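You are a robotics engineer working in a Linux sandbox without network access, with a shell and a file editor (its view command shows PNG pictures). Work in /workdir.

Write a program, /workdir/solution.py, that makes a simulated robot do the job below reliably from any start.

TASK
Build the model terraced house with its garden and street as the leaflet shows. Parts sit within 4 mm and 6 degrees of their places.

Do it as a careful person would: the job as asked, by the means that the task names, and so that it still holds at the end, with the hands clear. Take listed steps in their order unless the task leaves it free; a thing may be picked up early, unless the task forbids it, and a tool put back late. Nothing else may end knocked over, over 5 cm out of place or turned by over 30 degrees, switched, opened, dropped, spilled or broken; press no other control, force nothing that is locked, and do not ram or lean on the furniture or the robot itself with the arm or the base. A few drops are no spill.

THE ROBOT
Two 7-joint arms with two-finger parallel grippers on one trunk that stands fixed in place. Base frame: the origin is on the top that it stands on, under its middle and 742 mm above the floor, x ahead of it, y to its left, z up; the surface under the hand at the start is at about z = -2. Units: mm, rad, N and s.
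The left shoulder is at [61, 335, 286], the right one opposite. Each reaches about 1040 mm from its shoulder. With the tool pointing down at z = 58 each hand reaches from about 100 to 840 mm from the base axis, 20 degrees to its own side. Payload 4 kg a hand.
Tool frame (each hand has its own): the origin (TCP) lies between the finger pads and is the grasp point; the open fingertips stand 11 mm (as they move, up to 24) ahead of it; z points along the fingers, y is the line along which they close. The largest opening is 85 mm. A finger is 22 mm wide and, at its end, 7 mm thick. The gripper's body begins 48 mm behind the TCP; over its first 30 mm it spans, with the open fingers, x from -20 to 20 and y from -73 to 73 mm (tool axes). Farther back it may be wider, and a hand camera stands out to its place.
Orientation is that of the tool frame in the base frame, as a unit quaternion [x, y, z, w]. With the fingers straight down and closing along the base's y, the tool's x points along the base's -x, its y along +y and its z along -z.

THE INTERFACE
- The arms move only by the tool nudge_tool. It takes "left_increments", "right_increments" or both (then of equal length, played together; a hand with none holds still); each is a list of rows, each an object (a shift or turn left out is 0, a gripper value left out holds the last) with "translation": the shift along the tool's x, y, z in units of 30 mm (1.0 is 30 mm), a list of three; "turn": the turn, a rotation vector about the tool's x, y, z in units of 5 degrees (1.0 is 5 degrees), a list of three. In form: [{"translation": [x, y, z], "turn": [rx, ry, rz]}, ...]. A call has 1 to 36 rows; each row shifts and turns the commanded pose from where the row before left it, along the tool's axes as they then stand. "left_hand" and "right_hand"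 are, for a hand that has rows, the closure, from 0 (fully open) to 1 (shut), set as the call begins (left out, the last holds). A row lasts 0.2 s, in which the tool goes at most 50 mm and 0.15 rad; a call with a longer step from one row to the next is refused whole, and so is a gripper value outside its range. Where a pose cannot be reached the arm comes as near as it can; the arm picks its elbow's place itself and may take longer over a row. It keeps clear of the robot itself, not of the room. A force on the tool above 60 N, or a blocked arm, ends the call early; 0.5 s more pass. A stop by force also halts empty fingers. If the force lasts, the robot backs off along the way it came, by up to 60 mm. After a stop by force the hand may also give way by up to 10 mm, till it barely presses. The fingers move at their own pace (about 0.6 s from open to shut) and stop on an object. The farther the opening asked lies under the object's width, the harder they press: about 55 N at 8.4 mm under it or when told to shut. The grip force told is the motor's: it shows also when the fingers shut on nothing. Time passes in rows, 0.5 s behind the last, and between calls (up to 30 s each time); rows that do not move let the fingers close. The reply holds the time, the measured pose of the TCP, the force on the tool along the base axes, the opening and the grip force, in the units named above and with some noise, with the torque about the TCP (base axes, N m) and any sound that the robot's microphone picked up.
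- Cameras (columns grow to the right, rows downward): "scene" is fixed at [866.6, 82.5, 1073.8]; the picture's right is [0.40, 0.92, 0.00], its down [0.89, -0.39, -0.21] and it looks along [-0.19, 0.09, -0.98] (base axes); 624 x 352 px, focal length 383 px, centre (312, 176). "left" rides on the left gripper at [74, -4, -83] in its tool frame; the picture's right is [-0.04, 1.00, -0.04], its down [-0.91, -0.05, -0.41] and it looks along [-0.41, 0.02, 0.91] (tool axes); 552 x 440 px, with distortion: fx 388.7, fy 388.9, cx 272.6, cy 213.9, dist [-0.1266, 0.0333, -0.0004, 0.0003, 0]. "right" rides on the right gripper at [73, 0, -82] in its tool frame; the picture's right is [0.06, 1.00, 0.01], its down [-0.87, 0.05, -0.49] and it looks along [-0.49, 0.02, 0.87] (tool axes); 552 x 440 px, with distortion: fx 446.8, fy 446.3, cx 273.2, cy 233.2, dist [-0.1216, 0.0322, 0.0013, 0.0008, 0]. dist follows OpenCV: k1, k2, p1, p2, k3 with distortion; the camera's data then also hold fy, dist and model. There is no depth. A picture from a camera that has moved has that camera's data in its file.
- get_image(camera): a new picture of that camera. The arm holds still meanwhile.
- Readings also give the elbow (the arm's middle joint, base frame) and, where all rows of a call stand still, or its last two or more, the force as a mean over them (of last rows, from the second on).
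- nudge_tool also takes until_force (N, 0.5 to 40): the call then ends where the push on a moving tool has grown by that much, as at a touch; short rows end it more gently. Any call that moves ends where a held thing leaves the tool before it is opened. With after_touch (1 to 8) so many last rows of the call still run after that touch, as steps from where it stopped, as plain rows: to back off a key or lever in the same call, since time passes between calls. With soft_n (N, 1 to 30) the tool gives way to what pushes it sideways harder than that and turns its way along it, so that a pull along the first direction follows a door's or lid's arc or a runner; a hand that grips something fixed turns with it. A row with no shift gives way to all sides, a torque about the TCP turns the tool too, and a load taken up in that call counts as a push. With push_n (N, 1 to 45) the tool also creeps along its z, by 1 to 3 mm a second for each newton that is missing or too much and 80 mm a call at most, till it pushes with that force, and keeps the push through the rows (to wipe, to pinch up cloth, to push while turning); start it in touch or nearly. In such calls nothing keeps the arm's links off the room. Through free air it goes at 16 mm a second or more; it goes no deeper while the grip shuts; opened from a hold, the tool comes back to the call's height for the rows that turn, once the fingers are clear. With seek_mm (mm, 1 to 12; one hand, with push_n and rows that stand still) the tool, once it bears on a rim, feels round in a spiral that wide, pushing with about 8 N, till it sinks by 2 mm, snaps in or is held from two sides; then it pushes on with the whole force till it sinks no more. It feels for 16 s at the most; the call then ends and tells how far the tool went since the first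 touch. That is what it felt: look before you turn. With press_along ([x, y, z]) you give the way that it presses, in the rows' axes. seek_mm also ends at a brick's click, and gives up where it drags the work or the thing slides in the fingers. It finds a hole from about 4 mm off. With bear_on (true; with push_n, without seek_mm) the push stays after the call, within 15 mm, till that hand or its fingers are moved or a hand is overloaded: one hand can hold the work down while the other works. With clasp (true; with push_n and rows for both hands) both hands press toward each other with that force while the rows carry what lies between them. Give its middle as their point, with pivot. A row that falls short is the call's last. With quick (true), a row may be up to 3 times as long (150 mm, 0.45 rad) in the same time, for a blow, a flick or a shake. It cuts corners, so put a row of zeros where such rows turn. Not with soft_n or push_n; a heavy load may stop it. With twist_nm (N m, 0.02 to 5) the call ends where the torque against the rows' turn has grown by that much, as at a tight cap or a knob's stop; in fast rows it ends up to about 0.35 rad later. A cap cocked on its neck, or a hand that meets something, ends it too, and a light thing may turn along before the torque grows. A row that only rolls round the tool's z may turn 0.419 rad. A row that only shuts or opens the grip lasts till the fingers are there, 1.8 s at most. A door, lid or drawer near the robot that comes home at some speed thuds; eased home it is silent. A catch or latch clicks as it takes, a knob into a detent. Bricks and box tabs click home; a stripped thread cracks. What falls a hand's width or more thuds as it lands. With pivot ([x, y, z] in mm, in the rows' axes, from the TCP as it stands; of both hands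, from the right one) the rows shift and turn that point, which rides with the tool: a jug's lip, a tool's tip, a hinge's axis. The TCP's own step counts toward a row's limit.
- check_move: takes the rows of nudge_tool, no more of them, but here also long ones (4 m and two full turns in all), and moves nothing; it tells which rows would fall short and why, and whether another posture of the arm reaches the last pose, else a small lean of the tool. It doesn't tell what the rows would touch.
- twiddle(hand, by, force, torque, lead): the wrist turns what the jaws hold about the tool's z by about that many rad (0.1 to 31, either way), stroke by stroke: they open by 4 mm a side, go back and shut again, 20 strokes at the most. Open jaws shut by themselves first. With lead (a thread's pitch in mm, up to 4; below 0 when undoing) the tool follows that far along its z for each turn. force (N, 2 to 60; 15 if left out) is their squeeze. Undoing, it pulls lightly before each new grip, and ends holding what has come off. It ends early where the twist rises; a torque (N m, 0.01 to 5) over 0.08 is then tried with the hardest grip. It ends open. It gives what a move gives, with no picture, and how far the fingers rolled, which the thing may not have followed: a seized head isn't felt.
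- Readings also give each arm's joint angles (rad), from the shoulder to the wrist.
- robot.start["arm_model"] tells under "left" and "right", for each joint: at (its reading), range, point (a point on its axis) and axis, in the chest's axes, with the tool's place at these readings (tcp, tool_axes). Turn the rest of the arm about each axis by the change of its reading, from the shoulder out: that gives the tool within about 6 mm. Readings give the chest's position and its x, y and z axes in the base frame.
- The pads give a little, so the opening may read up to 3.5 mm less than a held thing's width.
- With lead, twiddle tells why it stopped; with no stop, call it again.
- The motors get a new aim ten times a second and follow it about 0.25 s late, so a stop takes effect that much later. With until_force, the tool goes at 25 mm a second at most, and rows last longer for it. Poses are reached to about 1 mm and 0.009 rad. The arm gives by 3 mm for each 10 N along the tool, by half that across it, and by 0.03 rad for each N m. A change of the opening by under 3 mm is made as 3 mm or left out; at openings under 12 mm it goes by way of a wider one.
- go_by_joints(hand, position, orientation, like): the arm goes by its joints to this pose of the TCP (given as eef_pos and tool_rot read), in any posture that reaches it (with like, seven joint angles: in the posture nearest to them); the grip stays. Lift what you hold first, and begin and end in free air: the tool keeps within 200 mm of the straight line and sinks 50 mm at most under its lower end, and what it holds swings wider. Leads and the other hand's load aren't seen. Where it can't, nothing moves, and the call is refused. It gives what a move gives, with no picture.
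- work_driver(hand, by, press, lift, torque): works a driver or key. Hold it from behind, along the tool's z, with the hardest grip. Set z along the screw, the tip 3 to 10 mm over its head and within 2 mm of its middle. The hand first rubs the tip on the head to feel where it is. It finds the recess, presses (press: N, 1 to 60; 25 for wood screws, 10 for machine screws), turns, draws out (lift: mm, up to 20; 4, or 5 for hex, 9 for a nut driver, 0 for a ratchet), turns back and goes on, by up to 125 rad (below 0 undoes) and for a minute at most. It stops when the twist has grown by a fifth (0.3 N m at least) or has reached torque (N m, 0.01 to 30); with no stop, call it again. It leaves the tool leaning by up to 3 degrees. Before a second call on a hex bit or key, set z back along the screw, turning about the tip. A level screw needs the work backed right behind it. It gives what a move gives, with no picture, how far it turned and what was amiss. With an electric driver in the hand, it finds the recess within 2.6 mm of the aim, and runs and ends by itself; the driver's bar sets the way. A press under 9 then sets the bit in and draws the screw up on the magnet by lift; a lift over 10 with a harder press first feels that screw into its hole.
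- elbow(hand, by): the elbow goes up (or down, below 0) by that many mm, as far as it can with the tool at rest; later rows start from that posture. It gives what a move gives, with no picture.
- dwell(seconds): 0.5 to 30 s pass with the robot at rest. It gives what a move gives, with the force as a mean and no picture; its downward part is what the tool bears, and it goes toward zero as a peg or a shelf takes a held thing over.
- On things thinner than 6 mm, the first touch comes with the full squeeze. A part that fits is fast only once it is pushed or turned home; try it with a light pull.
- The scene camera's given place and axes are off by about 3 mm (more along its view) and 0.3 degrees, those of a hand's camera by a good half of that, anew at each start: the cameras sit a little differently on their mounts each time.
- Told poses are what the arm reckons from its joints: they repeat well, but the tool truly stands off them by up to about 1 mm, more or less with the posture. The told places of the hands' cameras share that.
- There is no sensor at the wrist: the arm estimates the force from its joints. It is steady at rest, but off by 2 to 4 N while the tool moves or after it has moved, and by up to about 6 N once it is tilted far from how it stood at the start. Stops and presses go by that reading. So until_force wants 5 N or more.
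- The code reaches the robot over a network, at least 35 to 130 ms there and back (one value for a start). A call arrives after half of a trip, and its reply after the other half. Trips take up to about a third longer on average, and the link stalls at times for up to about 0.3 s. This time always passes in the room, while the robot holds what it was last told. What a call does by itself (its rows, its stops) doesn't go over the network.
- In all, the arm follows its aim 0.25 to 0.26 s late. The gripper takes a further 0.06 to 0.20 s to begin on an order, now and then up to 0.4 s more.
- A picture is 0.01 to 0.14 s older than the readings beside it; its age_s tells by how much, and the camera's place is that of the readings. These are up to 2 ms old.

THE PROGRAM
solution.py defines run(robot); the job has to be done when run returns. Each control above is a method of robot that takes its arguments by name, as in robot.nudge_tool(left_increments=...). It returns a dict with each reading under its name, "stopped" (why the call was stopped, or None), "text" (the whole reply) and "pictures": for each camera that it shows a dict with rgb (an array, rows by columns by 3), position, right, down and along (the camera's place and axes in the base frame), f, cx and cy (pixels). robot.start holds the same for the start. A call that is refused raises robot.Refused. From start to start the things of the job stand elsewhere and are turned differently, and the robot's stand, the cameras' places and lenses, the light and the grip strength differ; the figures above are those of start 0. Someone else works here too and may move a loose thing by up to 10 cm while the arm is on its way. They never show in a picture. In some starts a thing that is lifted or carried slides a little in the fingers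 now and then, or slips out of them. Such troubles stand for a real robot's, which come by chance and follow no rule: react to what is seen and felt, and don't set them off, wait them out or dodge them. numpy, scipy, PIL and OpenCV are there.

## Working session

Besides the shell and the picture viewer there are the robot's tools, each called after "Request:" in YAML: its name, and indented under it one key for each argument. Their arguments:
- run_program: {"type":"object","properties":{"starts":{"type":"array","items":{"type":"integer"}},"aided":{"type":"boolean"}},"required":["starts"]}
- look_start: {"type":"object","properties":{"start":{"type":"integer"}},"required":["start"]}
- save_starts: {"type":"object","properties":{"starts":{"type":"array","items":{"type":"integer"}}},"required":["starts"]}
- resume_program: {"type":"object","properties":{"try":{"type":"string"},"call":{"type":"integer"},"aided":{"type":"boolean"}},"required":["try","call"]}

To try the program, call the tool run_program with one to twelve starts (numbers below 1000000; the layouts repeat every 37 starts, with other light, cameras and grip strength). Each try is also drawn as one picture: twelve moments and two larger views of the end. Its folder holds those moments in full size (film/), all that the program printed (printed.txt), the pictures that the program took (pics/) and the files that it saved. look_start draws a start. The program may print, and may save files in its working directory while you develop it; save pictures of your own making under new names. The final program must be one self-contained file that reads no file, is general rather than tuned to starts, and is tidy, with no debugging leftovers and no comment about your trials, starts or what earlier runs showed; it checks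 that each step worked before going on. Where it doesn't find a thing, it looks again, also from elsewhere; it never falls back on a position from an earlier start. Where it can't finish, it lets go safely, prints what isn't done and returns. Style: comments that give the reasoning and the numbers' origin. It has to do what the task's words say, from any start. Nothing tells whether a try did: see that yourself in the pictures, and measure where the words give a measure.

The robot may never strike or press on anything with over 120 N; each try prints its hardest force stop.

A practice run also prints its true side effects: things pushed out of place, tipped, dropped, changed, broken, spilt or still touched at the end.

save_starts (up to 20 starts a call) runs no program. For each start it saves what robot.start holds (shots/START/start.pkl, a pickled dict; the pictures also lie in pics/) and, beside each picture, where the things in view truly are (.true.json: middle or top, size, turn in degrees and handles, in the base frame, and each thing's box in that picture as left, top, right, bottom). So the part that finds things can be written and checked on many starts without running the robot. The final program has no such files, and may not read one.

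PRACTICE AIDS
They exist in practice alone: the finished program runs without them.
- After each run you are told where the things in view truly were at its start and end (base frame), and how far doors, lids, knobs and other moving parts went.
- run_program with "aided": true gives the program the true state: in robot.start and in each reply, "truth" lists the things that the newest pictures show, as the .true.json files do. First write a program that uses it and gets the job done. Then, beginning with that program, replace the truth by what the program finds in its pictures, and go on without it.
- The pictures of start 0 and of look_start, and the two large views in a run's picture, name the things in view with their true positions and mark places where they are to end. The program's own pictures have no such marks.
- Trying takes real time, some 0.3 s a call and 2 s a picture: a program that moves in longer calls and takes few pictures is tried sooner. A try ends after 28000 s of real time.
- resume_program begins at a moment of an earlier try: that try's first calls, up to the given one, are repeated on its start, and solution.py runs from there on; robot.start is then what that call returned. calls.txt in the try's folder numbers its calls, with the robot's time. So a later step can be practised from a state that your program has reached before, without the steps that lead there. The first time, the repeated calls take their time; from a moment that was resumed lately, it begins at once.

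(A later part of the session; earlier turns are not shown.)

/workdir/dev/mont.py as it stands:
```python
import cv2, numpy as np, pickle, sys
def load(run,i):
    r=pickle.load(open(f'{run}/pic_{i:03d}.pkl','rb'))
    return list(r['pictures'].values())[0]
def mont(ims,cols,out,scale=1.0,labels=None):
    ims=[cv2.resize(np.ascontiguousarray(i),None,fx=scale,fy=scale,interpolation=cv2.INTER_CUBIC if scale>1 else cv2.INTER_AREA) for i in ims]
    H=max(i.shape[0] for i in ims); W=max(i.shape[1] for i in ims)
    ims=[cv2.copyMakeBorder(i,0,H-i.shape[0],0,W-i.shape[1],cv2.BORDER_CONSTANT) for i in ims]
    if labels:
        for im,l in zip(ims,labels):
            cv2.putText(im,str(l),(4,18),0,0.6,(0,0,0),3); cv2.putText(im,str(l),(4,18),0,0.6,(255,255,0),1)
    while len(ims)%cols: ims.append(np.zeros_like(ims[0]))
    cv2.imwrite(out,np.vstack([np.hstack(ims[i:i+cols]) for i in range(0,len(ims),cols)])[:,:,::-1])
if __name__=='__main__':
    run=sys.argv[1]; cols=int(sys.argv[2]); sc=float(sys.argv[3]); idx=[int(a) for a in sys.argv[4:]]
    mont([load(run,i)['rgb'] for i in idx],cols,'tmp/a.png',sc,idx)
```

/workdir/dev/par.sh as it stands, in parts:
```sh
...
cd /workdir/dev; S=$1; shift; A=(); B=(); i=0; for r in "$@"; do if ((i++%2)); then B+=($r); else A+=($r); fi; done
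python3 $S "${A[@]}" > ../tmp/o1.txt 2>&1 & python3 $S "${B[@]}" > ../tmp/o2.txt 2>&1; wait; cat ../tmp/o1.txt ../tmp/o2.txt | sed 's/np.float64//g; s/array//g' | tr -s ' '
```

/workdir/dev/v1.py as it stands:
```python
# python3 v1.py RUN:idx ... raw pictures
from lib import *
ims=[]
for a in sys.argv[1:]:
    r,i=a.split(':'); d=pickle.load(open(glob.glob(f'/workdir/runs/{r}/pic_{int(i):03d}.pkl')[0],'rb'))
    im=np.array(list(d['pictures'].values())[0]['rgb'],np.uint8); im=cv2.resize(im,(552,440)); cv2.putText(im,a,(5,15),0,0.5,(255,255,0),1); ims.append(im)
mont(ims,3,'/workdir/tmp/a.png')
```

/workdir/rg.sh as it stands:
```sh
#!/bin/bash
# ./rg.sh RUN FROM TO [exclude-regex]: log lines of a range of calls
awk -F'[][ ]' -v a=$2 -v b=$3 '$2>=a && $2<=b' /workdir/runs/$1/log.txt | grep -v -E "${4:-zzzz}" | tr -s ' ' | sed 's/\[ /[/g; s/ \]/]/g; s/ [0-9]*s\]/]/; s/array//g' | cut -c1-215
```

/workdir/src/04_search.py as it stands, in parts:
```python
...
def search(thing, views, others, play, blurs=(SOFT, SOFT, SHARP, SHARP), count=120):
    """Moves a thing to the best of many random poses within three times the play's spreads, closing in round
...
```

View /workdir/tmp/a.png

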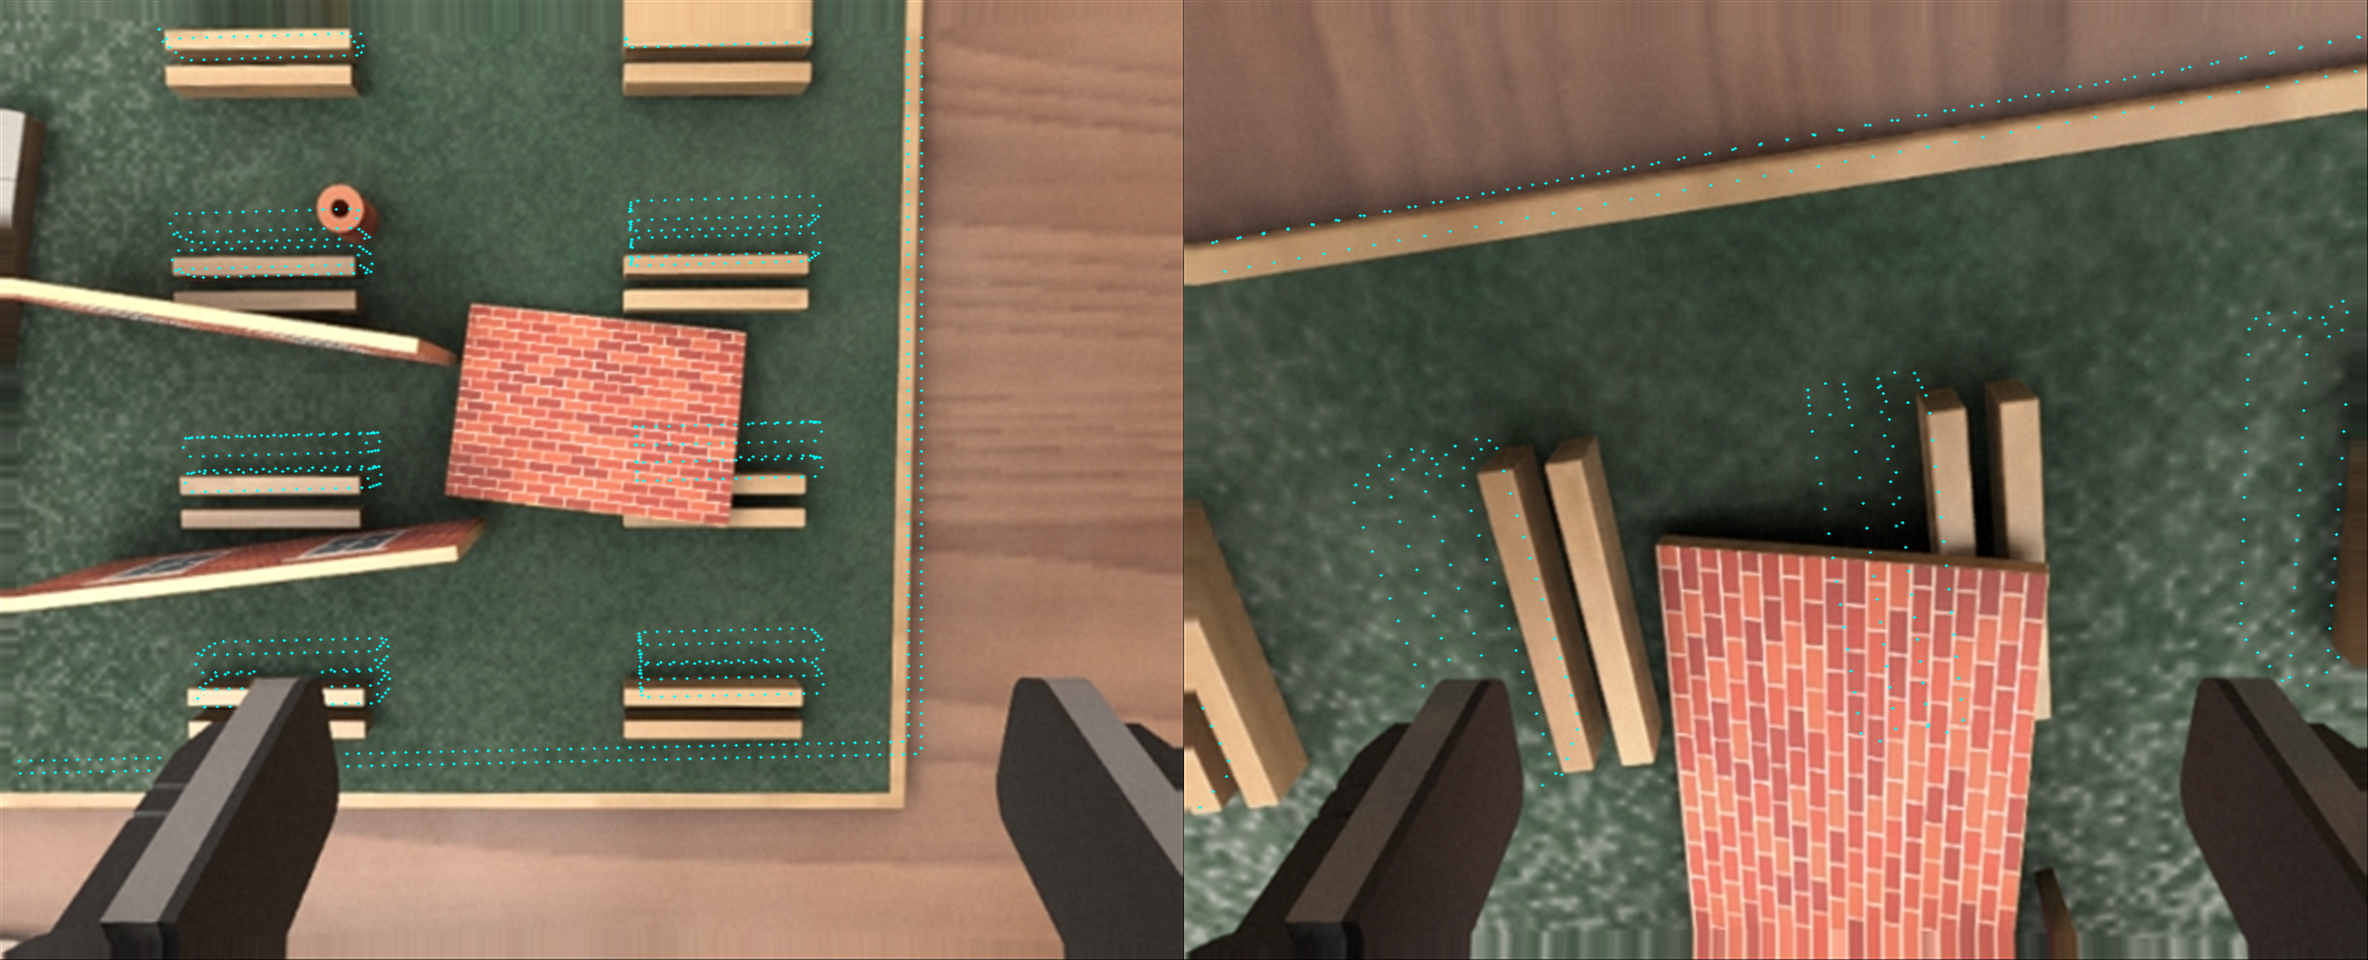

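```bash
cd /workdir; grep -h "survey" runs/02[35]_*/log.txt | tr -s ' ' | sed 's/array//g; s/np.float64//g' | cut -c1-220; cat dev/f4.py; cat src/04_search.py
```

```text
[87 106s] survey 0.9897 [('plot', ([549.83, 170.04, 18.1 ]), 0.69), ('mat', ([574.99, 171.36, 6.72]), 0.48), ('leaflet', ([325.79, -15.8 , -0.7 ]), 0.68)]
[87 115s] survey 0.9462 [('plot', ([524.05, 168.56, 16.76]), 0.69), ('mat', ([568.65, 178.51, 5.88]), 0.5), ('leaflet', ([332.48, -48.14, -1.22]), 0.71)]
[87 109s] survey 0.9414 [('plot', ([520.19, 175.55, 10.63]), 0.68), ('mat', ([557.33, 158.39, -0.19]), 0.46), ('leaflet', ([308.36, -32.26, -7.26]), 0.65)]
[87 107s] survey 0.9967 [('plot', ([537.72, 51.57, 16.34]), 0.64), ('mat', ([574.04, 68.87, 4.88]), 0.5), ('leaflet', ([331.09, -20.19, -2.6 ]), 0.71)]
[87 110s] survey 0.99 [('plot', ([516.39, 39.73, 12.09]), 0.62), ('mat', ([555.21, 25.89, 0.71]), 0.51), ('leaflet', ([343.04, -46.93, -6.72]), 0.71)]
[87 108s] survey 0.928 [('plot', ([486.54, 68.12, 8.33]), 0.66), ('mat', ([515.07, 43.56, -2.34]), 0.54), ('leaflet', ([316.61, -78.22, -9.3 ]), 0.64)]
[87 97s] survey 0.9421 [('plot', ([547.37, 88.06, 15.58]), 0.67), ('mat', ([583.07, 94.11, 4.75]), 0.49), ('leaflet', ([367.44, -90.5 , -2.32]), 0.6)]
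[87 116s] survey 0.9755 [('plot', ([539.95, 149.02, 16.63]), 0.72), ('mat', ([581.13, 139.02, 5.41]), 0.52), ('leaflet', ([327.85, -42.43, -1.91]), 0.63)]
[87 99s] survey 0.963 [('plot', ([541.68, 66.63, 17.18]), 0.66), ('mat', ([577.21, 89.04, 6.1 ]), 0.51), ('leaflet', ([349.7 , -67.96, -1.12]), 0.73)]
[87 103s] survey 0.9785 [('plot', ([540.49, 93.02, 11.59]), 0.59), ('mat', ([602.21, 82.79, 0.34]), 0.48), ('leaflet', ([351.29, -25.44, -7. ]), 0.71)]
[87 106s] survey 0.9831 [('plot', ([517.04, 88.17, 10.84]), 0.69), ('mat', ([553. , 66.35, -0.47]), 0.48), ('leaflet', ([325.79, -31.18, -7.84]), 0.62)]
[86 100s] survey 0.9676 [('plot', ([468.74, 62.33, 9.81]), 0.7), ('mat', ([516.24, 57.2 , -1.32]), 0.48), ('leaflet', ([305.43, -71.05, -8.58]), 0.68)]
[87 100s] survey 0.9782 [('plot', ([560.63, 69.52, 15.23]), 0.69), ('mat', ([592.77, 76.49, 3.98]), 0.49), ('leaflet', ([369.51, -44.15, -3.36]), 0.62)]
[87 120s] survey 0.9746 [('plot', ([490.56, 118.27, 8.87]), 0.69), ('mat', ([515.14, 118.49, -2.34]), 0.47), ('leaflet', ([284.54, -51.33, -9.65]), 0.73)]
[87 109s] survey 0.9508 [('plot', ([519.27, 49.25, 13.73]), 0.61), ('mat', ([558.85, 64.89, 2.8 ]), 0.54), ('leaflet', ([300.33, -27.54, -4.33]), 0.63)]
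[87 105s] survey 0.9243 [('plot', ([474.04, 54.22, 16.95]), 0.69), ('mat', ([513. , 39.45, 6.32]), 0.51), ('leaflet', ([307.62, -52.45, -0.61]), 0.7)]
[87 109s] survey 0.9541 [('plot', ([553.15, 78.44, 11.34]), 0.65), ('mat', ([583.65, 77.28, 0.37]), 0.46), ('leaflet', ([327.69, -23.17, -6.79]), 0.68)]
[87 103s] survey 0.9562 [('plot', ([571.25, 50.59, 16.78]), 0.7), ('mat', ([583.93, 58.75, 5.78]), 0.51), ('leaflet', ([377.08, -70.07, -1.39]), 0.69)]
[166 224s] survey 0.9572 [('plot', ([571.38, 50.43, 16.53]), 0.67), ('mat', ([592.03, 57.21, 5.52]), 0.3), ('leaflet', ([379.71, -70.09, -1.66]), 0.7)]
[87 100s] survey 0.9863 [('plot', ([565.78, 51.67, 9.02]), 0.7), ('mat', ([590.78, 52.27, -2.32]), 0.52), ('leaflet', ([332.07, -58.53, -9.72]), 0.7)]
[87 111s] survey 0.9631 [('plot', ([519.38, 45.52, 14.03]), 0.67), ('mat', ([531.55, 46.12, 2.95]), 0.46), ('leaflet', ([305.38, -86.57, -4.27]), 0.7)]
# python3 f4.py RUN... : offline find_parts on the survey pictures of a run
import lib
from lib import *
M={}
def lg(*a):
    if a[0]=='  find': M.setdefault(a[1],[]).append(a[2][2] if a[2] else 0); L.append(a)
    if a[0]=='walls': W.append(a[1])
lib.log=lg
def survey_views(r):
    V=[]
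    for i in range(3,21):
        v=r.view(i)
        if len(r.g.things)!=3: break
        V.append(v)
    return V
for run in sys.argv[1:]:
    L=[];W=[]
    r=Run(run); g=r.g; V=survey_views(r); r.load(f'pic_{V[-1].n:03d}'); t0=time.time()
    g.measure_kit(V)
    g.missing=[name for name,(count,_) in KIT.items() for _ in range(count)]
    g.find_parts(V,g.all_over(100),False); g.tell_walls_apart(V); t1=time.time()-t0
    low=[(a[1],a[2] and (a[2][0].round(),a[2][2])) for a in L if not a[2] or a[2][2]<0.88]
    miss=list(g.missing); pickle.dump(([(t.name,t.pose) for t in g.things],g.scale,[a.mount for a in g.arms]),open(f'../tmp/s{run}.pkl','wb'))
    # the best false candidate of each kind
    keep={k:list(v) for k,v in M.items()}; L=[]; n=len(g.things); g.missing=list(KIT); F=lib.FOUND; lib.FOUND=9; g.find_parts(V,g.all_over(100),False); lib.FOUND=F; M.clear(); M.update(keep)
    print(run,f'{t1:.0f}s',miss,low,'false:',{a[1]:a[2][2] for a in L if a[2] and a[2][2]>0.42},flush=True)
print({k:(min(v),max(v)) for k,v in M.items()})


# ---------------------------------------------------------------------------------------------
# Searching: many poses of a shape are compared with the pictures at once
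# ---------------------------------------------------------------------------------------------

def tally(shape, trials, view, blur, edges, spots, stress=np.float32(1)):
    """For each trial pose: the sums of edge agreement, edge weight, colour likeness and colour weight
    over those of the given edge samples and spots that face the camera and fall in the picture."""
    local = (inv(view.pose)[:3].astype(np.float32) @ trials.astype(np.float32)).transpose(1, 0, 2)
    eyes = np.column_stack([-np.einsum("inj,in->nj", local[..., :3], local[..., 3]),
                            (local[..., 0] ** 2).sum(0)])
    local = np.ascontiguousarray(local)

    def columns(vectors, last):
        return np.vstack([vectors.T, np.ones(len(vectors)) * last]).astype(np.float32)

    def facing(points, normals):
        return eyes @ columns(normals, -(points * normals).sum(1))

    def project(points):
        x, y, depth = local @ columns(points, 1)
        near = 1 / np.maximum(depth, 1)
        x, y = x * near, y * near
        u, v = (np.clip(side * np.float32(view.f) + np.float32(middle + 0.5), 0, int(size) - 1).astype(np.int32)
                for side, middle, size in zip((x, y), view.centre, view.size))
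        return x, y, near, v * int(view.size[0]) + u

    x, y, near, pixel = project(shape.points[edges])
    first, second = (facing(shape.points[edges], shape.sides[edges, k]) > 0 for k in (0, 1))
    dx, dy, dz = local @ columns(shape.steps[edges], 0)
    dx, dy = dx - x * dz, dy - y * dz
    square, field = dx * dx + dy * dy + 1e-9, view.edges(blur)[pixel]
    weight = np.sqrt(square) * near * (view.clear[pixel] & ((first ^ second) | first & shape.sharp[edges]))
    weight *= np.maximum(view.unexplained.ravel()[pixel], 0.25)    # where another edge lies, little can be told
    # An edge between two faces in view may well be faint, so the outline counts double.
    weight *= stress + stress * (first ^ second)
    agreement = (field.real * (dx * dx - dy * dy) + field.imag * 2 * dx * dy) / square
    _, _, near, pixel = project(shape.spots[spots])
    area = np.maximum(facing(shape.spots[spots], shape.spot_normals[spots]), 0) * near * near * view.clear[pixel]
    likeness = LIKENESS[shape.spot_colours[spots], view.tones[pixel]]
    return np.array([(agreement * weight).sum(1), weight.sum(1), (likeness * area).sum(1), area.sum(1)])


def merit(shape, sums, edge_count, spot_count):
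    """Edge agreement times colour likeness, from 0 to 1; less for a pose that is barely in view."""
    unseen = 0.04 / 300                                  # as if 4% more samples, 300 mm off, disagreed
    edges = sums[0] / (sums[1] + unseen * edge_count * length(shape.steps[:50]).mean())
    return np.maximum(edges, 0.01) * sums[2] / (sums[3] + unseen * spot_count / 2)


class Match:
    """Judges poses near a thing's present one, by those of its samples that nothing hides there."""

    def __init__(self, thing, views, others, count=150):
        self.shape, self.samples = thing.shape, []
        edges = np.arange(min(len(self.shape.points), 12 * count))
        spots = np.arange(min(len(self.shape.spots), 2 * count))
        self.counts = len(edges), len(spots)
        for view in views:
            eye = apply(inv(thing.pose), view.eye)
            # Faces seen nearly edge-on may turn either way within the search.
            slant = (self.shape.sides[edges] * unit(eye - self.shape.points[edges])[:, None]).sum(2)
            drawn = edges[(slant.max(1) > 0) & (self.shape.sharp[edges] | (slant.min(1) < 0.1))]
            turned_to = spots[(self.shape.spot_normals[spots] * (eye - self.shape.spots[spots])).sum(1) > 0]
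            shown = view.shows(thing, apply(thing.pose, np.vstack([self.shape.points[drawn],
                                                                   self.shape.spots[turned_to]])), others)
            if shown.any():
                drawn, turned_to = drawn[shown[:len(drawn)]], turned_to[shown[len(drawn):]]
                self.samples.append((view, drawn, turned_to, self.stress(thing, view, drawn)))

    @staticmethod
    def stress(thing, view, edges):
        """Any long line matches most of a slender outline, so its few crosswise edges count more."""
        _, normals, lengths = view.edge_lines(apply(thing.pose, thing.shape.points[edges]),
                                              rotate(thing.pose, thing.shape.steps[edges]))
        amounts, ways = np.linalg.eigh(normals.T @ (normals * lengths[:, None]))
        stress = 1 + (normals @ ways[:, 0]) ** 2 * np.clip(0.6 * amounts[1] / (amounts[0] + 1e-6) - 1, 0, 8)
        return (stress * lengths.sum() / (stress @ lengths + 1e-6)).astype(np.float32)

    def __call__(self, trials, blur=SHARP):
        sums = sum((tally(self.shape, trials, view, blur, *samples) for view, *samples in self.samples),
                   np.zeros((4, len(trials))))
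        return merit(self.shape, sums, *self.counts)


def likelihood(thing, views, others, blur=SOFT):
    return Match(thing, views, others)(thing.pose[None], blur)[0]


def search(thing, views, others, play, blurs=(SOFT, SOFT, SHARP, SHARP), count=120):
    """Moves a thing to the best of many random poses within three times the play's spreads, closing in round
    by round. Returns that pose's merit."""
    match, random = Match(thing, views, others), np.random.default_rng(0)
    best, spread = np.zeros((1, 7)), 1.0 * (play.spread > 0)
    for blur in blurs:
        taken = best[random.integers(len(best), size=count)] + random.normal(size=(count, 7)) * spread
        taken = np.vstack([best, taken.clip(-3, 3)])
        steps = taken * play.spread
        changes = poses(steps[:, :3], steps[:, 3:6])
        changes[:, :3, :3] *= 1 + steps[:, 6, None, None]
        trials = play.axes @ changes @ (inv(play.axes) @ thing.pose)
        merits = match(trials, blur)
        order = np.argsort(-merits)
        best, spread = taken[order[:5]], spread * 0.55
    thing.pose, play.taken = trials[order[0]], best[0]
    return merits[order[0]]


def sweep(shape, views, places, attitudes, blur=SOFT, wanted=12, middle_shows=True):
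    """The likeliest poses, three at most for one spot, out of every attitude at every place.

    Places whose middle has none of the shape's colours drop out first. The rest are judged by a
    few samples, the best eighth of them by more, and so on.
    """
    colours = np.unique(shape.spot_colours)
    middles = places + (attitudes[:, :3] @ np.r_[shape.middle, 1]).mean(0)
    pixels = [np.clip(view.project(middles)[0].round().astype(int), 0, view.size - 1) @ (1, view.size[0])
              for view in views]
    covered = np.array([view.clear[pixel] for view, pixel in zip(views, pixels)])
    alike = np.array([LIKENESS[colours[:, None], view.tones[pixel]].max(0) for view, pixel in zip(views, pixels)])
    likely = np.flatnonzero(covered.any(0) & ((alike * covered).sum(0) >= 0.3 * middle_shows * covered.sum(0)))
    left = np.arange(len(likely) * len(attitudes), dtype=np.int32)    # each stands for a place and an attitude

    def trials(which):
        matrices = attitudes[which % len(attitudes)]
        matrices[:, :3, 3] += places[likely[which // len(attitudes)]]
        return matrices

    def merits(which, edges, spots):
        sums, matrices = np.zeros((4, len(which)), np.float32), trials(which)
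        for view, seen in zip(views, covered[:, likely[which // len(attitudes)]]):
            if seen.any():
                sums[:, seen] += tally(shape, matrices[seen], view, blur, edges, spots)
        return merit(shape, sums, len(edges), len(spots)).astype(np.float32)

    # Few samples go further when they are such as can be seen from above.
    up = shape.sides @ attitudes[0, 2, :3]
    upper_edges = np.flatnonzero((up.max(1) > -0.1) & (shape.sharp | (up.min(1) < 0.4)))
    upper_spots = np.flatnonzero(shape.spot_normals @ attitudes[0, 2, :3] > -0.1)
    smooth = 1 / (0.12 + shape.sharp[upper_edges].mean())    # of a smooth surface's edges few are outline
    for count in (16, 48, 150):
        if count == 150 or len(left) >= 150000 / count:
            samples = upper_edges[:int(count * smooth)], upper_spots[:count // 2 + 6]
            left.sort()                                  # neighbours share their views
            batches = np.array_split(left, 1 + len(left) * len(samples[0]) // 40000)
            order = np.argsort(np.concatenate([-merits(batch, *samples) for batch in batches]))
            left = left[order[:max(len(left) // 8, 1500)]]
    found, rest = [], trials(left)
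    rivals = np.zeros(len(rest))
    while len(rest) and len(found) < wanted:
        found.append(rest[0])
        offsets = apply(inv(rest[0]), rest[:, :3] @ np.r_[shape.middle, 1]) - shape.middle
        apart = length(offsets) + shape.radius * np.abs(rest - rest[0])[:, :3, :3].max((1, 2))
        rivals += (np.abs(offsets) < shape.high - shape.middle + 6).all(1)
        keep = (apart > 8 + shape.radius / 6) & (rivals < 3)
        rest, rivals = rest[keep], rivals[keep]
    return found


def spun(shape, attitude, span, step):
    """An attitude, set on z = 0 with its middle over the origin, at headings `step` mm apart at its rim."""
    corners = rotate(attitude, shape.corners - shape.middle)
    standing = pose(-corners[:, 2].min() * Z - attitude[:3, 3]) @ attitude @ pose(-shape.middle)
    count = max(1, round(span * length(corners[:, :2]).max() / step))
    return poses(np.zeros(3), np.outer(np.arange(count) * span / count, Z)) @ standing


def toppled(shape, down):
    """The attitude in which a shape comes to rest once it has fallen toward one of its own directions."""
    planes = Solid(shape.corners, None).planes
    weight = np.average([solid.middle for solid in shape.solids], 0, [solid.volume for solid in shape.solids])
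    for _ in range(4):
        down = planes[np.argmin(-(planes @ np.r_[weight, 1]) / np.maximum(planes[:, :3] @ down, 1e-6)), :3]
    return pose(turn=Rotation.align_vectors(-Z, down)[0].as_rotvec())


def lattice(half_x, half_y, step):
    return np.array(list(itertools.product(np.arange(-half_x, half_x, step), np.arange(-half_y, half_y, step), [0.0])))
```

```bash
cd /workdir; ./rg.sh 025_start19 80 166 | grep -E "find|walls" | sed 's/np.float64//g' | cut -c1-120; echo; grep -h "find" runs/025_*/log.txt | grep -E "^\[8[67] " | python3 -c "
import sys,re,collections
M=collections.defaultdict(list)
for l in sys.stdin:
    n=re.search(r'find ([a-z ]+)',l)[1].strip(); v=re.findall(r'([\d.]+)\)+\s*$',l); M[n].append(float(v[0]) if v else 0)
for k,v in M.items(): print(k,sorted(v)[:4])"
```

```text
[87] find roof (([410.26, 277.38, 46.12]), ([0.09, -0.03, 1.]), 1.11)
[87] find long wall (([516.95, -159.11, 37.44]), ([0., 0., 1.]), 1.11)
[87] find long wall (([587.4 , -150.07, 36.6]), ([0., 0., 1.]), 1.1)
[87] find long wall (([441.01, -141.73, 37.41]), ([0., 0., 1.]), 1.09)
[87] find long wall (([670.46, -154.46, 36.61]), ([0., 0., 1.]), 1.02)
[87] find plain wall (([649.17, -303.37, 36.3]), ([0., 0., 1.]), 1.17)
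[87] find plain wall (([513.8 , -301.98, 36.77]), ([0., 0., 1.]), 1.17)
[87] find plain wall (([590.76, -268.97, 36.37]), ([0., 0., 1.]), 1.13)
[87] find plain wall (([449.77, -284.69, 36.84]), ([0., 0., 1.]), 0.99)
[87] find bay window (([732.79, 139.88, 27.37]), ([0., 0., 1.]), 0.98)
[87] find bay roof (([626.13, 299.62, 11.46]), ([0., 0., 1.]), 1.16)
[87] find railing (([678.1 , 326.6 , 21.37]), ([0., 0., 1.]), 0.94)
[87] find railing (([659.65, 250.62, 21.24]), ([0., 0., 1.]), 0.89)
[87] find pillar box (([821.62, -418.45, 17.99]), ([0., 0., 1.]), 0.23)
[87] find stack (([628.76, 411.63, 16.9]), ([0., 0., 1.]), 0.98)
[87] find path (([487.56, 514.24, 2.9]), ([0., 0., 1.]), 0.91)
[87] find tree (([473.51, 421.78, 39.22]), ([0., 0., 1.]), 1.16)
[87] find lamp (([528.19, 452.33, 44.28]), ([0., 0., 1.]), 1.47)
[87] find pot (([710.26, 236.96, 15.32]), ([0., 0., 1.]), 1.26)
[87] find pot (([622.98, -181.04, 14.82]), ([0., 0., 1.]), 1.14)
[166] find roof (([410.33, 277.53, 45.9]), ([0.1 , -0.03, 0.99]), 1.07)
[166] find long wall (([517.03, -159.37, 37.01]), ([0., 0., 1.]), 1.07)
[166] find long wall (([587.54, -150.12, 36.84]), ([0., 0., 1.]), 1.05)
[166] find long wall (([670.59, -154.8 , 36.84]), ([0., 0., 1.]), 1.0)
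[166] find long wall (([432.49, -14.71, 44.32]), ([0. , 0.1 , 0.99]), 0.81)
[166] find plain wall (([649.08, -303.46, 36.51]), ([0., 0., 1.]), 1.15)
[166] find plain wall (([513.77, -302.2 , 36.58]), ([0., 0., 1.]), 1.13)
[166] find plain wall (([590.82, -269.21, 36.53]), ([0., 0., 1.]), 1.13)
[166] find plain wall (([449.69, -284.89, 36.5]), ([0., 0., 1.]), 0.86)
[166] find bay window (([733.11, 139.64, 26.92]), ([0., 0., 1.]), 0.92)
[166] find bay roof (([626.57, 299.73, 11.]), ([0., 0., 1.]), 1.15)
[166] find railing (([660.15, 250.55, 21.02]), ([0., 0., 1.]), 0.89)
[166] find railing (([678.58, 326.53, 21.19]), ([0., 0., 1.]), 0.86)
[166] find pillar box (([405.91, 411.6 , 7.25]), ([-0.99, 0.1 , 0.02]), 0.94)
[166] find stack (([629.01, 411.48, 17.25]), ([0., 0., 1.]), 0.97)
[166] find path (([487.83, 514.27, 4.47]), ([0., 0., 1.]), 0.99)
[166] find tree (([473.82, 421.66, 39.62]), ([0., 0., 1.]), 1.21)
[166] find lamp (([528.34, 452.22, 45.06]), ([0., 0., 1.]), 1.36)
[166] find pot (([710.7 , 236.82, 14.8]), ([0., 0., 1.]), 1.22)
[166] find pot (([623.01, -181.22, 15.14]), ([0., 0., 1.]), 0.86)
[166] walls [([5.14, -10.44, 16.82]), ([10.58, -23.51, 34.69]), ([-0.43, -5.49, -4.29]), ([-0.08, -0.97, -1.3])]

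roof [1.02, 1.04, 1.04, 1.07]
long wall [0.93, 0.98, 0.98, 1.0]
plain wall [0.97, 0.97, 0.99, 1.0]
bay window [0.9, 0.92, 0.92, 0.95]
bay roof [1.04, 1.06, 1.09, 1.1]
railing [0.83, 0.87, 0.89, 0.9]
pillar box [0.23, 1.13, 1.18, 1.22]
stack [0.97, 0.98, 1.0, 1.02]
path [0.87, 0.9, 0.91, 0.94]
tree [1.08, 1.1, 1.14, 1.16]
lamp [1.2, 1.34, 1.35, 1.43]
pot [0.87, 0.88, 0.98, 1.11]
```

```bash
cd /workdir; ./rg.sh 025_start13 205 600 "measure|off|watch" | sed 's/np.float64//g'
```

```text
[208] review yard wall 1.0 1.08 [0.34 0.5 0.53] 47
[208] plan right [546.34 -162.22 30.13] w 4 tip [0. 0. 42.89] cost 0.0 0.1 z [0. 0. -1.]
[213] hover 48 1.01 [-0.96 -0.4 0.] [0. 0. -0.01]
[216] shut 4.1 3.9 [-0.27 0.33 -0.65]
[219] MISHAP the yard wall has slipped out
[245] house 49 0.58 [0.8 0.02 -0.]
[249] review window wall 1.0 0.19 [-2.77 0.59 -0.1] 54
[271] find long wall (([586.91, -163.42, 11.18]), ([-0.02, 0.98, -0.19]), 0.65)
[271] find long wall (([580.9 , -163.36, 16.17]), ([-0.07, 0.94, 0.34]), 0.55)
[271] walls [([0. , 18.14, -37.01])]
[293] find long wall (([751.6 , -74.64, -7.68]), ([0. , 1. , -0.06]), 0.63)
[293] walls [([0. , -10.17, -13.39])]
[293] == yard wall
[297] review yard wall 1.0 0.4 [-0.36 0.79 0.76] 65
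[319] find long wall (([572.55, -163.96, 13.56]), ([-0.02, 0.89, 0.46]), 0.63)
[319] walls [([0. , 45.7 , -47.86])]
[323] review yard wall 1.0 0.68 [-0.3 -0.68 0.9] 71
[323] handover right 5.64 1.41 [50.23 -11.93 33.55] [10.27 0. 69.76] [0.26 -0.69 -0.68]
[328] hover 72 0.78 [0.7 2.82 0.] [0. 0. -0.11]
[331] ground -0.47
[333] shut 52.4 62.6 [1.26 -0.62 5.29]
[335] MISHAP the fingers did not get a proper hold of the yard wall
[360] house 73 0.58 [-0.27 0.01 0.05]
[386] find long wall (([586.64, -162.02, 11.35]), ([0. , 0.98, 0.19]), 0.69)
[386] walls [([0. , 20.09, -36.14])]
[386] == yard wall
[390] review yard wall 1.0 0.54 [-0.34 -0.31 2.05] 84
[390] handover left 5.03 1.2 [50.23 16.46 31.45] [6.62 0. 68.99] [0.17 0.7 -0.7]
[397] hover 85 0.64 NUDGED [-0.7 0.93 0.] [0. -0. 0.01]
[397] MISHAP the yard wall is not where it was
[422] house 86 0.59 [0.15 0.13 -0.05]
[448] find long wall (([573.17, -161.9 , 14.86]), ([-0.08, 0.92, 0.37]), 0.62)
[448] walls []
[470] find long wall (([573.61, -161.96, 9.53]), ([0. , 0.96, 0.28]), 0.75)
[470] walls [([0. , 48.2 , -48.51])]
[470] == yard wall
[474] review yard wall 0.94 0.83 [-0.06 0.13 0.3] 102
[474] handover left 6.47 1.2 [50.23 9.12 33.89] [6.62 0. 68.99] [0.17 0.7 -0.7]
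[481] hover 103 1.12 [-1.09 0.3 0.] [0. 0. -0.23]
[484] ground 0.22
[486] shut 63.2 61.8 [0.77 0.14 0.84]
[494] hover 104 0.96 [-2.04 1.33 -1.13] [0.38 -0.47 0.42]
[497] shut 7.5 3.9 [0.18 0.04 0.01]
[499] MISHAP the fingers did not get a proper hold of the yard wall
[527] house 105 0.59 [0.8 -1.04 0.09]
[530] lower 21.0 left 9.4 [0.5 -0.7 1.8] [0.7 -1.1]
[561] find long wall (([571.7 , -163.79, 12.55]), ([-0. , 1. , 0.01]), 0.87)
[561] walls [([0. , 54.33, -54.63])]
[561] == yard wall
[565] review yard wall 1.0 0.95 [-0.2 0.2 -0.1] 116
[565] handover right 5.32 1.3 [54.24 -13.24 31.45] [6.62 0. 68.99] [0.17 -0.7 -0.7]
[570] hover 117 0.95 [-1.24 1.31 0.] [0. -0. 0.21]
[573] shut 62.9 62.9 [0.17 0.29 -0.09]
[581] hover 118 0.87 [1.73 0.43 -0.64] [-0.64 0.35 -0.37]
[584] shut 4.1 3.9 [-0.74 -0.63 -0.74]
```

```bash
cd /workdir/dev && python3 v1.py 025_start13:54 025_start13:56 025_start13:57 025_start13:58 025_start13:59 025_start13:72
```

```text
(no output)
```

View /workdir/tmp/a.png

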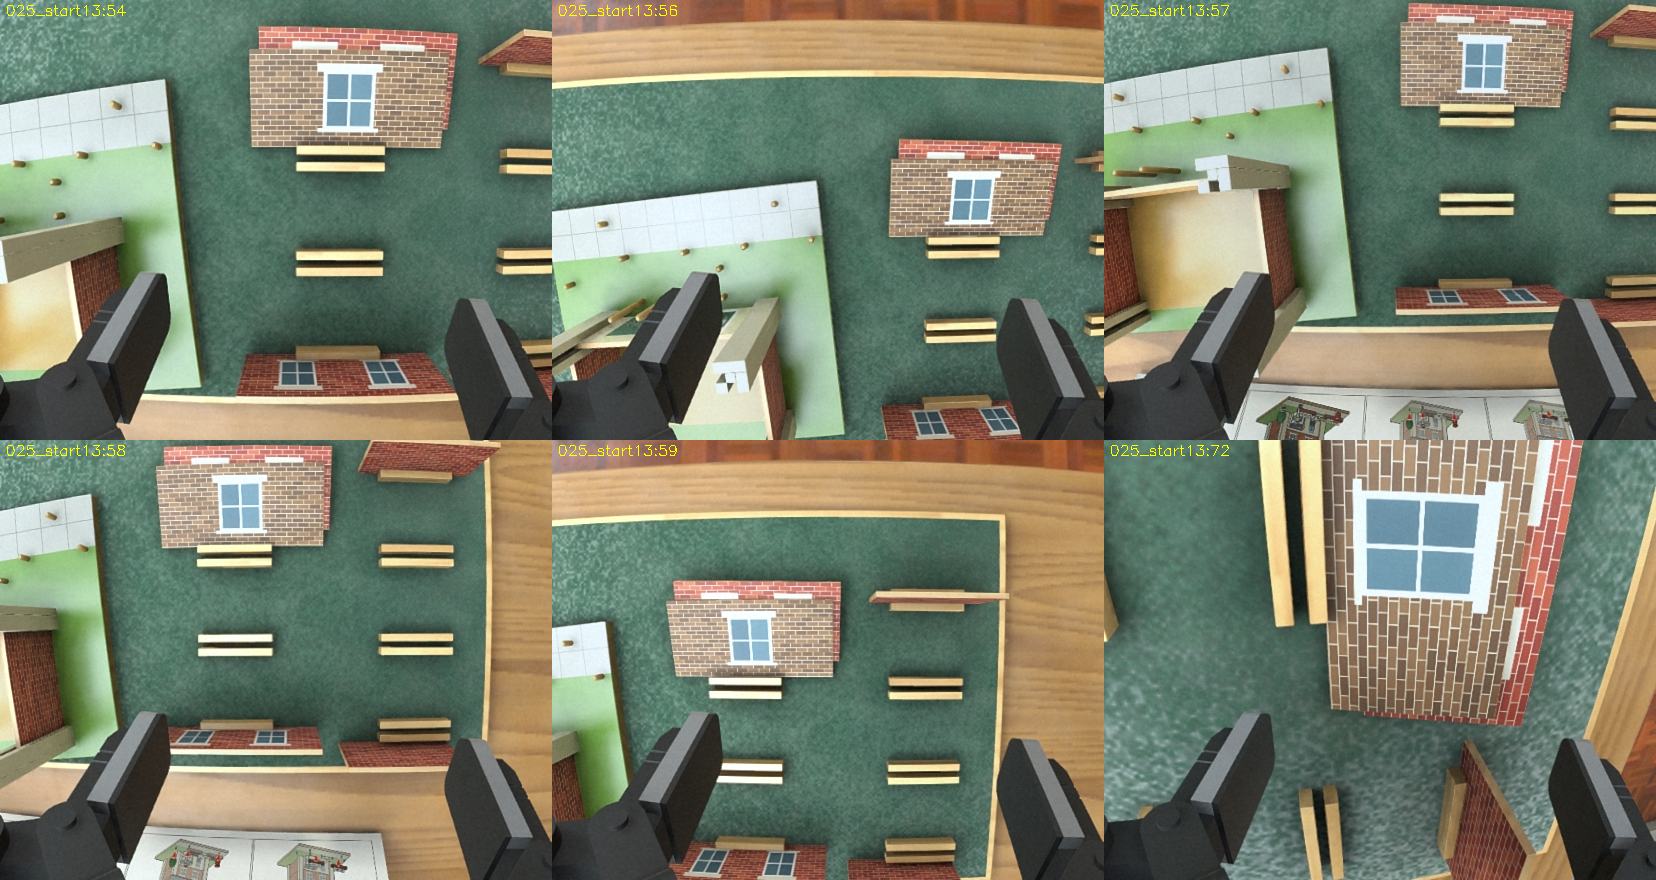

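```bash
cd /workdir; cat src/03_vision.py; sed -n '/^class Run/,$p' dev/lib.py
```

```text
# ---------------------------------------------------------------------------------------------
# Pictures, and fitting shapes to the edges in them
# ---------------------------------------------------------------------------------------------

SHARP, SOFT, BROAD = 1.0, 2.2, 4.5      # px by which edges are blurred to find them from afar
CLOSING_IN = (BROAD, SOFT, SOFT, SHARP, SHARP)


def likeness_table():
    """How like each of COLOURS (rows) every colour of 6 bits a channel (columns) is."""
    logs = np.log(4 * np.indices((64, 64, 64)).reshape(3, -1).T + 2 + 10)
    traits = np.column_stack([logs[:, 0] - logs[:, 1], logs[:, 2] - logs[:, 1], logs.mean(1)])
    rows = []
    for red, blue, bright in COLOURS.values():
        low, high = np.array([red, blue, np.log(np.add(bright, 10))]).T
        rows.append(np.exp(-0.5 * length((traits - np.clip(traits, low, high)) / (0.06, 0.06, 0.2)) ** 2))
    return np.array(rows, np.float32)


LIKENESS = likeness_table()


class View:
    """One picture, freed of its distortion, with the camera's pose and the hands as they stood."""

    def __init__(self, picture):
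        rgb = np.asarray(picture["rgb"], np.uint8)
        self.pose = self.told = squared(frame(picture["position"], picture["right"], picture["down"], picture["along"]))
        self.arm, self.hands = None, []
        border = 20 if "dist" in picture else 0          # room for the corners, which move outward
        self.f, self.centre = picture["f"], np.array([picture["cx"], picture["cy"]]) - 0.5 + border
        self.size = np.array(rgb.shape[1::-1]) + 2 * border
        lens = np.array([[self.f, 0, picture["cx"] - 0.5],
                         [0, picture.get("fy", self.f), picture["cy"] - 0.5], [0, 0, 1]])
        ideal = np.array([[self.f, 0, self.centre[0]], [0, self.f, self.centre[1]], [0, 0, 1]])
        u, v = cv2.initUndistortRectifyMap(lens, np.asarray(picture.get("dist", np.zeros(5)), float), None,
                                           ideal, tuple(self.size), cv2.CV_32FC1)
        self.rgb = cv2.remap(rgb, u, v, cv2.INTER_CUBIC, borderMode=cv2.BORDER_REPLICATE)
        self.filled = (u > 2) & (v > 2) & (u < rgb.shape[1] - 3) & (v < rgb.shape[0] - 3)
        self.filled[[0, -1]] = self.filled[:, [0, -1]] = False
        self.unexplained, self.blurred = np.ones(self.filled.shape, np.float32), {}

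    @cached_property
    def tones(self):
        """Each pixel's colour, as a column of the LIKENESS table."""
        return (cv2.GaussianBlur(self.rgb, (0, 0), 0.8) // 4 @ np.array([4096, 64, 1], np.int32)).ravel()

    @cached_property
    def clear(self):
        """Which pixels show the room rather than a hand."""
        pixels = np.stack(np.meshgrid(*[np.arange(2, side, 4) for side in self.size]), -1)
        far = apply(self.pose, 2000 * np.dstack([(pixels - self.centre) / self.f, np.ones(pixels.shape[:2])]))
        hidden = np.zeros(pixels.shape[:2], bool)
        for hand in self.hands:
            inward = inv(hand.pose)
            hidden |= hand.shape.blocks(apply(inward, self.eye), apply(inward, far.reshape(-1, 3)),
                                        2.0, 0.0).reshape(hidden.shape)
        return (self.filled & (cv2.resize(hidden.astype(np.uint8), tuple(self.size)) == 0)).ravel()

    def edges(self, blur):
        """The edges near each pixel: their strength times exp(2i * their angle)."""
        if blur not in self.blurred:
            image = cv2.GaussianBlur(16 * np.sqrt(self.rgb.astype(np.float32) + 10), (0, 0), 0.8)
            slope = (cv2.Sobel(image, -1, 0, 1) - 1j * cv2.Sobel(image, -1, 1, 0)) / 8
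            slope = np.sqrt((slope * slope).sum(2))
            crest = cv2.Canny((-100 * slope.imag).astype(np.int16), (100 * slope.real).astype(np.int16),
                              100, 100, L2gradient=True) > 0
            # The grain and the felt's speckle make slopes of up to about 4 levels a pixel.
            field = crest * self.unexplained * slope * slope / (np.abs(slope) ** 2 + 4 ** 2)
            both = cv2.GaussianBlur(np.dstack([field.real, field.imag]), (0, 0), blur) * 2.5 * blur
            self.blurred[blur] = (both / np.maximum(length(both), 1)[..., None]).view(np.complex64).ravel()
        return self.blurred[blur]

    @property
    def eye(self):
        return self.pose[:3, 3]

    def project(self, points):
        """Pixels and depths of points."""
        local = (points - self.eye) @ self.pose[:3, :3]
        depth = local[..., 2]
        return local[..., :2] / np.maximum(depth, 1)[..., None] * self.f + self.centre, depth

    def covers(self, points):
        pixels, depth = self.project(points)
        u, v = np.clip(pixels.round().astype(int), 0, self.size - 1).T
        return (depth > 20) & (pixels > 1).all(-1) & (pixels < self.size - 2).all(-1) & self.filled[v, u]

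    def shows(self, thing, points, others):
        """Which of these points of a thing (base frame) are in the picture and not hidden."""
        shown = self.covers(points)
        shown[shown] = in_sight(self.eye, points[shown], thing, [*others, *self.hands])
        return shown

    def outline(self, thing, others):
        """A thing's visible edge samples: base-frame points and the stretch each stands for. With None
        for the others, all that the thing does not hide itself."""
        shape = thing.shape
        sight = apply(inv(thing.pose), self.eye) - shape.points
        first, second = ((shape.sides * sight[:, None]).sum(2) > 0).T
        drawn = np.where(shape.sharp, first | second, first ^ second)
        points, steps = apply(thing.pose, shape.points[drawn]), rotate(thing.pose, shape.steps[drawn])
        shown = in_sight(self.eye, points, thing, []) if others is None else self.shows(thing, points, others)
        return points[shown], steps[shown]

    def explain(self, thing, others):
        """Wipes out the edges that a thing accounts for, so that no search takes them for something else."""
        if self.covers(apply(thing.pose, thing.shape.points)).any():
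            seen = thing.at(thing.pose)
            fit([seen], [self], [Play([seen], pose(seen.middle), (2, 2, 0), 0)], others, (5, 3))
            points, steps = self.outline(seen, others)
            ends = self.project(np.stack([points - steps / 2, points + steps / 2], 1))[0]
            cv2.polylines(self.unexplained, list(ends.round().astype(np.int32)), False, 0, 4)
            self.blurred.clear()

    def edge_lines(self, points, steps):
        """Edge samples in the picture: pixels, unit normals and lengths."""
        pixels = self.project(points)[0]
        along = self.project(points + steps)[0] - pixels
        return pixels, unit(along[:, ::-1] * (1, -1)), length(along)

    def nearest_edges(self, pixels, normals, reach):
        """Along each normal, the offset (px) and contrast of the likeliest edge within reach."""
        offsets = np.arange(-reach - 1.5, reach + 1.6, 0.5)
        image, profile = self.rgb.astype(np.float32), 0
        for aside in (-2, -1, 0, 1, 2):                  # averaging along the edge quiets the grain
            at = (pixels + aside * normals[:, ::-1] * (1, -1))[:, None] + offsets[:, None] * normals[:, None]
            profile = profile + cv2.remap(image, at.astype(np.float32), None, cv2.INTER_CUBIC,
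                                          borderMode=cv2.BORDER_REPLICATE) / 5
        slope = length(profile[:, 3:] - profile[:, :-3]) / 1.5
        before, here, after = slope[:, :-2], slope[:, 1:-1], slope[:, 2:]
        offsets = (offsets[3:] + offsets[:-3])[1:-1] / 2
        merit = np.sqrt(here) * ((here >= before) & (here > after)) * np.exp(-0.5 * (offsets / reach) ** 2)
        pick = np.arange(len(pixels)), merit.argmax(1)
        before, here, after = before[pick], here[pick], after[pick]
        between = 0.25 * (before - after) / np.minimum(before - 2 * here + after, -1e-6)
        return offsets[pick[1]] + np.clip(between, -0.25, 0.25), here * (merit[pick] > 0)


def in_sight(eye, points, thing, others):
    """Which points of a thing can be seen from the eye, past the thing itself and the others."""
    seen = np.ones(len(points), bool)
    reach, rays = length(points - eye), unit(points - eye)
    for other in [thing] + [other for other in others if other is not thing]:
        along = np.clip(rays @ (other.middle - eye), 0, reach)
        near = seen & (length(eye + rays * along[:, None] - other.middle) < other.shape.radius + 3)
        if near.any():
            into = inv(other.pose)
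            swell, spare = (-0.25, 0.0) if other is thing else (0.0, 1.5) if other.name == "hand" else (1.0, 6.0)
            seen[near] = ~other.shape.blocks(apply(into, eye), apply(into, points[near]), swell, spare)
    return seen


class Play:
    """A doubt shared by the poses of some things or views: they may shift, turn and grow together.

    The spreads (mm, degrees; one number or three) are along and about the axes of `axes`, a pose in
    the base frame or, with `own`, in each member's own frame.
    """

    def __init__(self, members, axes, shift, turn, growth=0.0, own=False):
        self.members, self.axes, self.own = members, axes.copy(), own
        self.spread = np.r_[np.ones(3) * shift, np.ones(3) * turn * DEG, growth]
        self.taken, self.change = np.zeros(7), np.eye(4)    # so far: in spreads, and as a matrix

    def rates(self, member, points, gradients):
        """How edges at these points would move in the picture if they moved with a member."""
        if member not in self.members:
            return np.zeros((len(points), 7))
        axes = member.pose @ self.axes if self.own else self.axes
        arms, gradients = apply(inv(axes), points), gradients @ axes[:3, :3]
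        return np.column_stack([gradients, np.cross(arms, gradients), (arms * gradients).sum(1)]) * self.spread

    def take(self, step):
        self.taken += step
        step = step * self.spread
        change = self.axes @ pose(step[:3], step[3:6]) @ np.diag([*[1 + step[6]] * 3, 1]) @ inv(self.axes)
        self.change = change @ self.change
        for member in self.members:
            member.pose = member.pose @ change if self.own else change @ member.pose


def fit(things, views, plays, others=(), reaches=(5, 4, 3, 2, 2, 1.5, 1.5), focus=None):
    """Moves things and views, within their plays, till the things' edges lie on the pictures'.

    Robust least squares, with the search for edges narrowed round by round. Edges far from
    `focus` count less, so that what is measured there does not hang on distant features.
    """
    for reach in reaches:
        rows, misses, weights = [], [], []
        for view, thing in itertools.product(views, things):
            points, steps = view.outline(thing, [*things, *others])
            if len(points) < 4:
                continue
            pixels, normals, lengths = view.edge_lines(points, steps)
            miss, contrast = view.nearest_edges(pixels, normals, reach)
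            slant = -((pixels - view.centre) * normals).sum(1) / view.f
            gradients = rotate(view.pose, np.column_stack([normals, slant])) * view.f
            gradients /= view.project(points)[1][:, None]
            rows.append(np.hstack([play.rates(thing, points, gradients) - play.rates(view, points, gradients)
                                   for play in plays]))
            misses.append(miss)
            # One reading for each 4 px of edge, good to half a pixel where the contrast is fair.
            weight = np.minimum(lengths / 4, 1) * contrast ** 2 / (contrast ** 2 + 15 ** 2) / 0.5 ** 2
            if focus is not None:
                weight /= 1 + (length(points[:, None] - focus).min(1) / 45) ** 2
            weights.append(weight)
        if not rows:
            return
        rows, misses, weights = np.vstack(rows), np.concatenate(misses), np.concatenate(weights)
        taken, step = np.concatenate([play.taken for play in plays]), np.zeros(rows.shape[1])
        for _ in range(4):
            trust = weights / (1 + ((misses - rows @ step) / (0.4 * reach)) ** 2) ** 2
            step = np.linalg.solve(rows.T @ (rows * trust[:, None]) + np.eye(len(step)),
                                   rows.T @ (trust * misses) - taken)
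        for play, part in zip(plays, step.reshape(-1, 7)):
            play.take(part)

class Run:
    def __init__(s,run):
        s.dir=glob.glob(f'/workdir/runs/{run}')[0]; s.start=pickle.load(open(s.dir+'/start.pkl','rb')); s.g=Builder(s)
    def get_image(s,camera): return s.d
    def load(s,name):
        s.d=pickle.load(open(f'{s.dir}/{name}.pkl','rb')); restore(s.g,s.d); return s.d
    def view(s,i):
        d=s.load(f'pic_{i:03d}'); cam=list(d['pictures'])[0]
        v=Rig.picture(s.g,getattr(s.g,cam,None)); v.camera=cam; v.truth=d['truth']; v.n=i
        return v
def snap(*a,**k): pass
dump=snap
```

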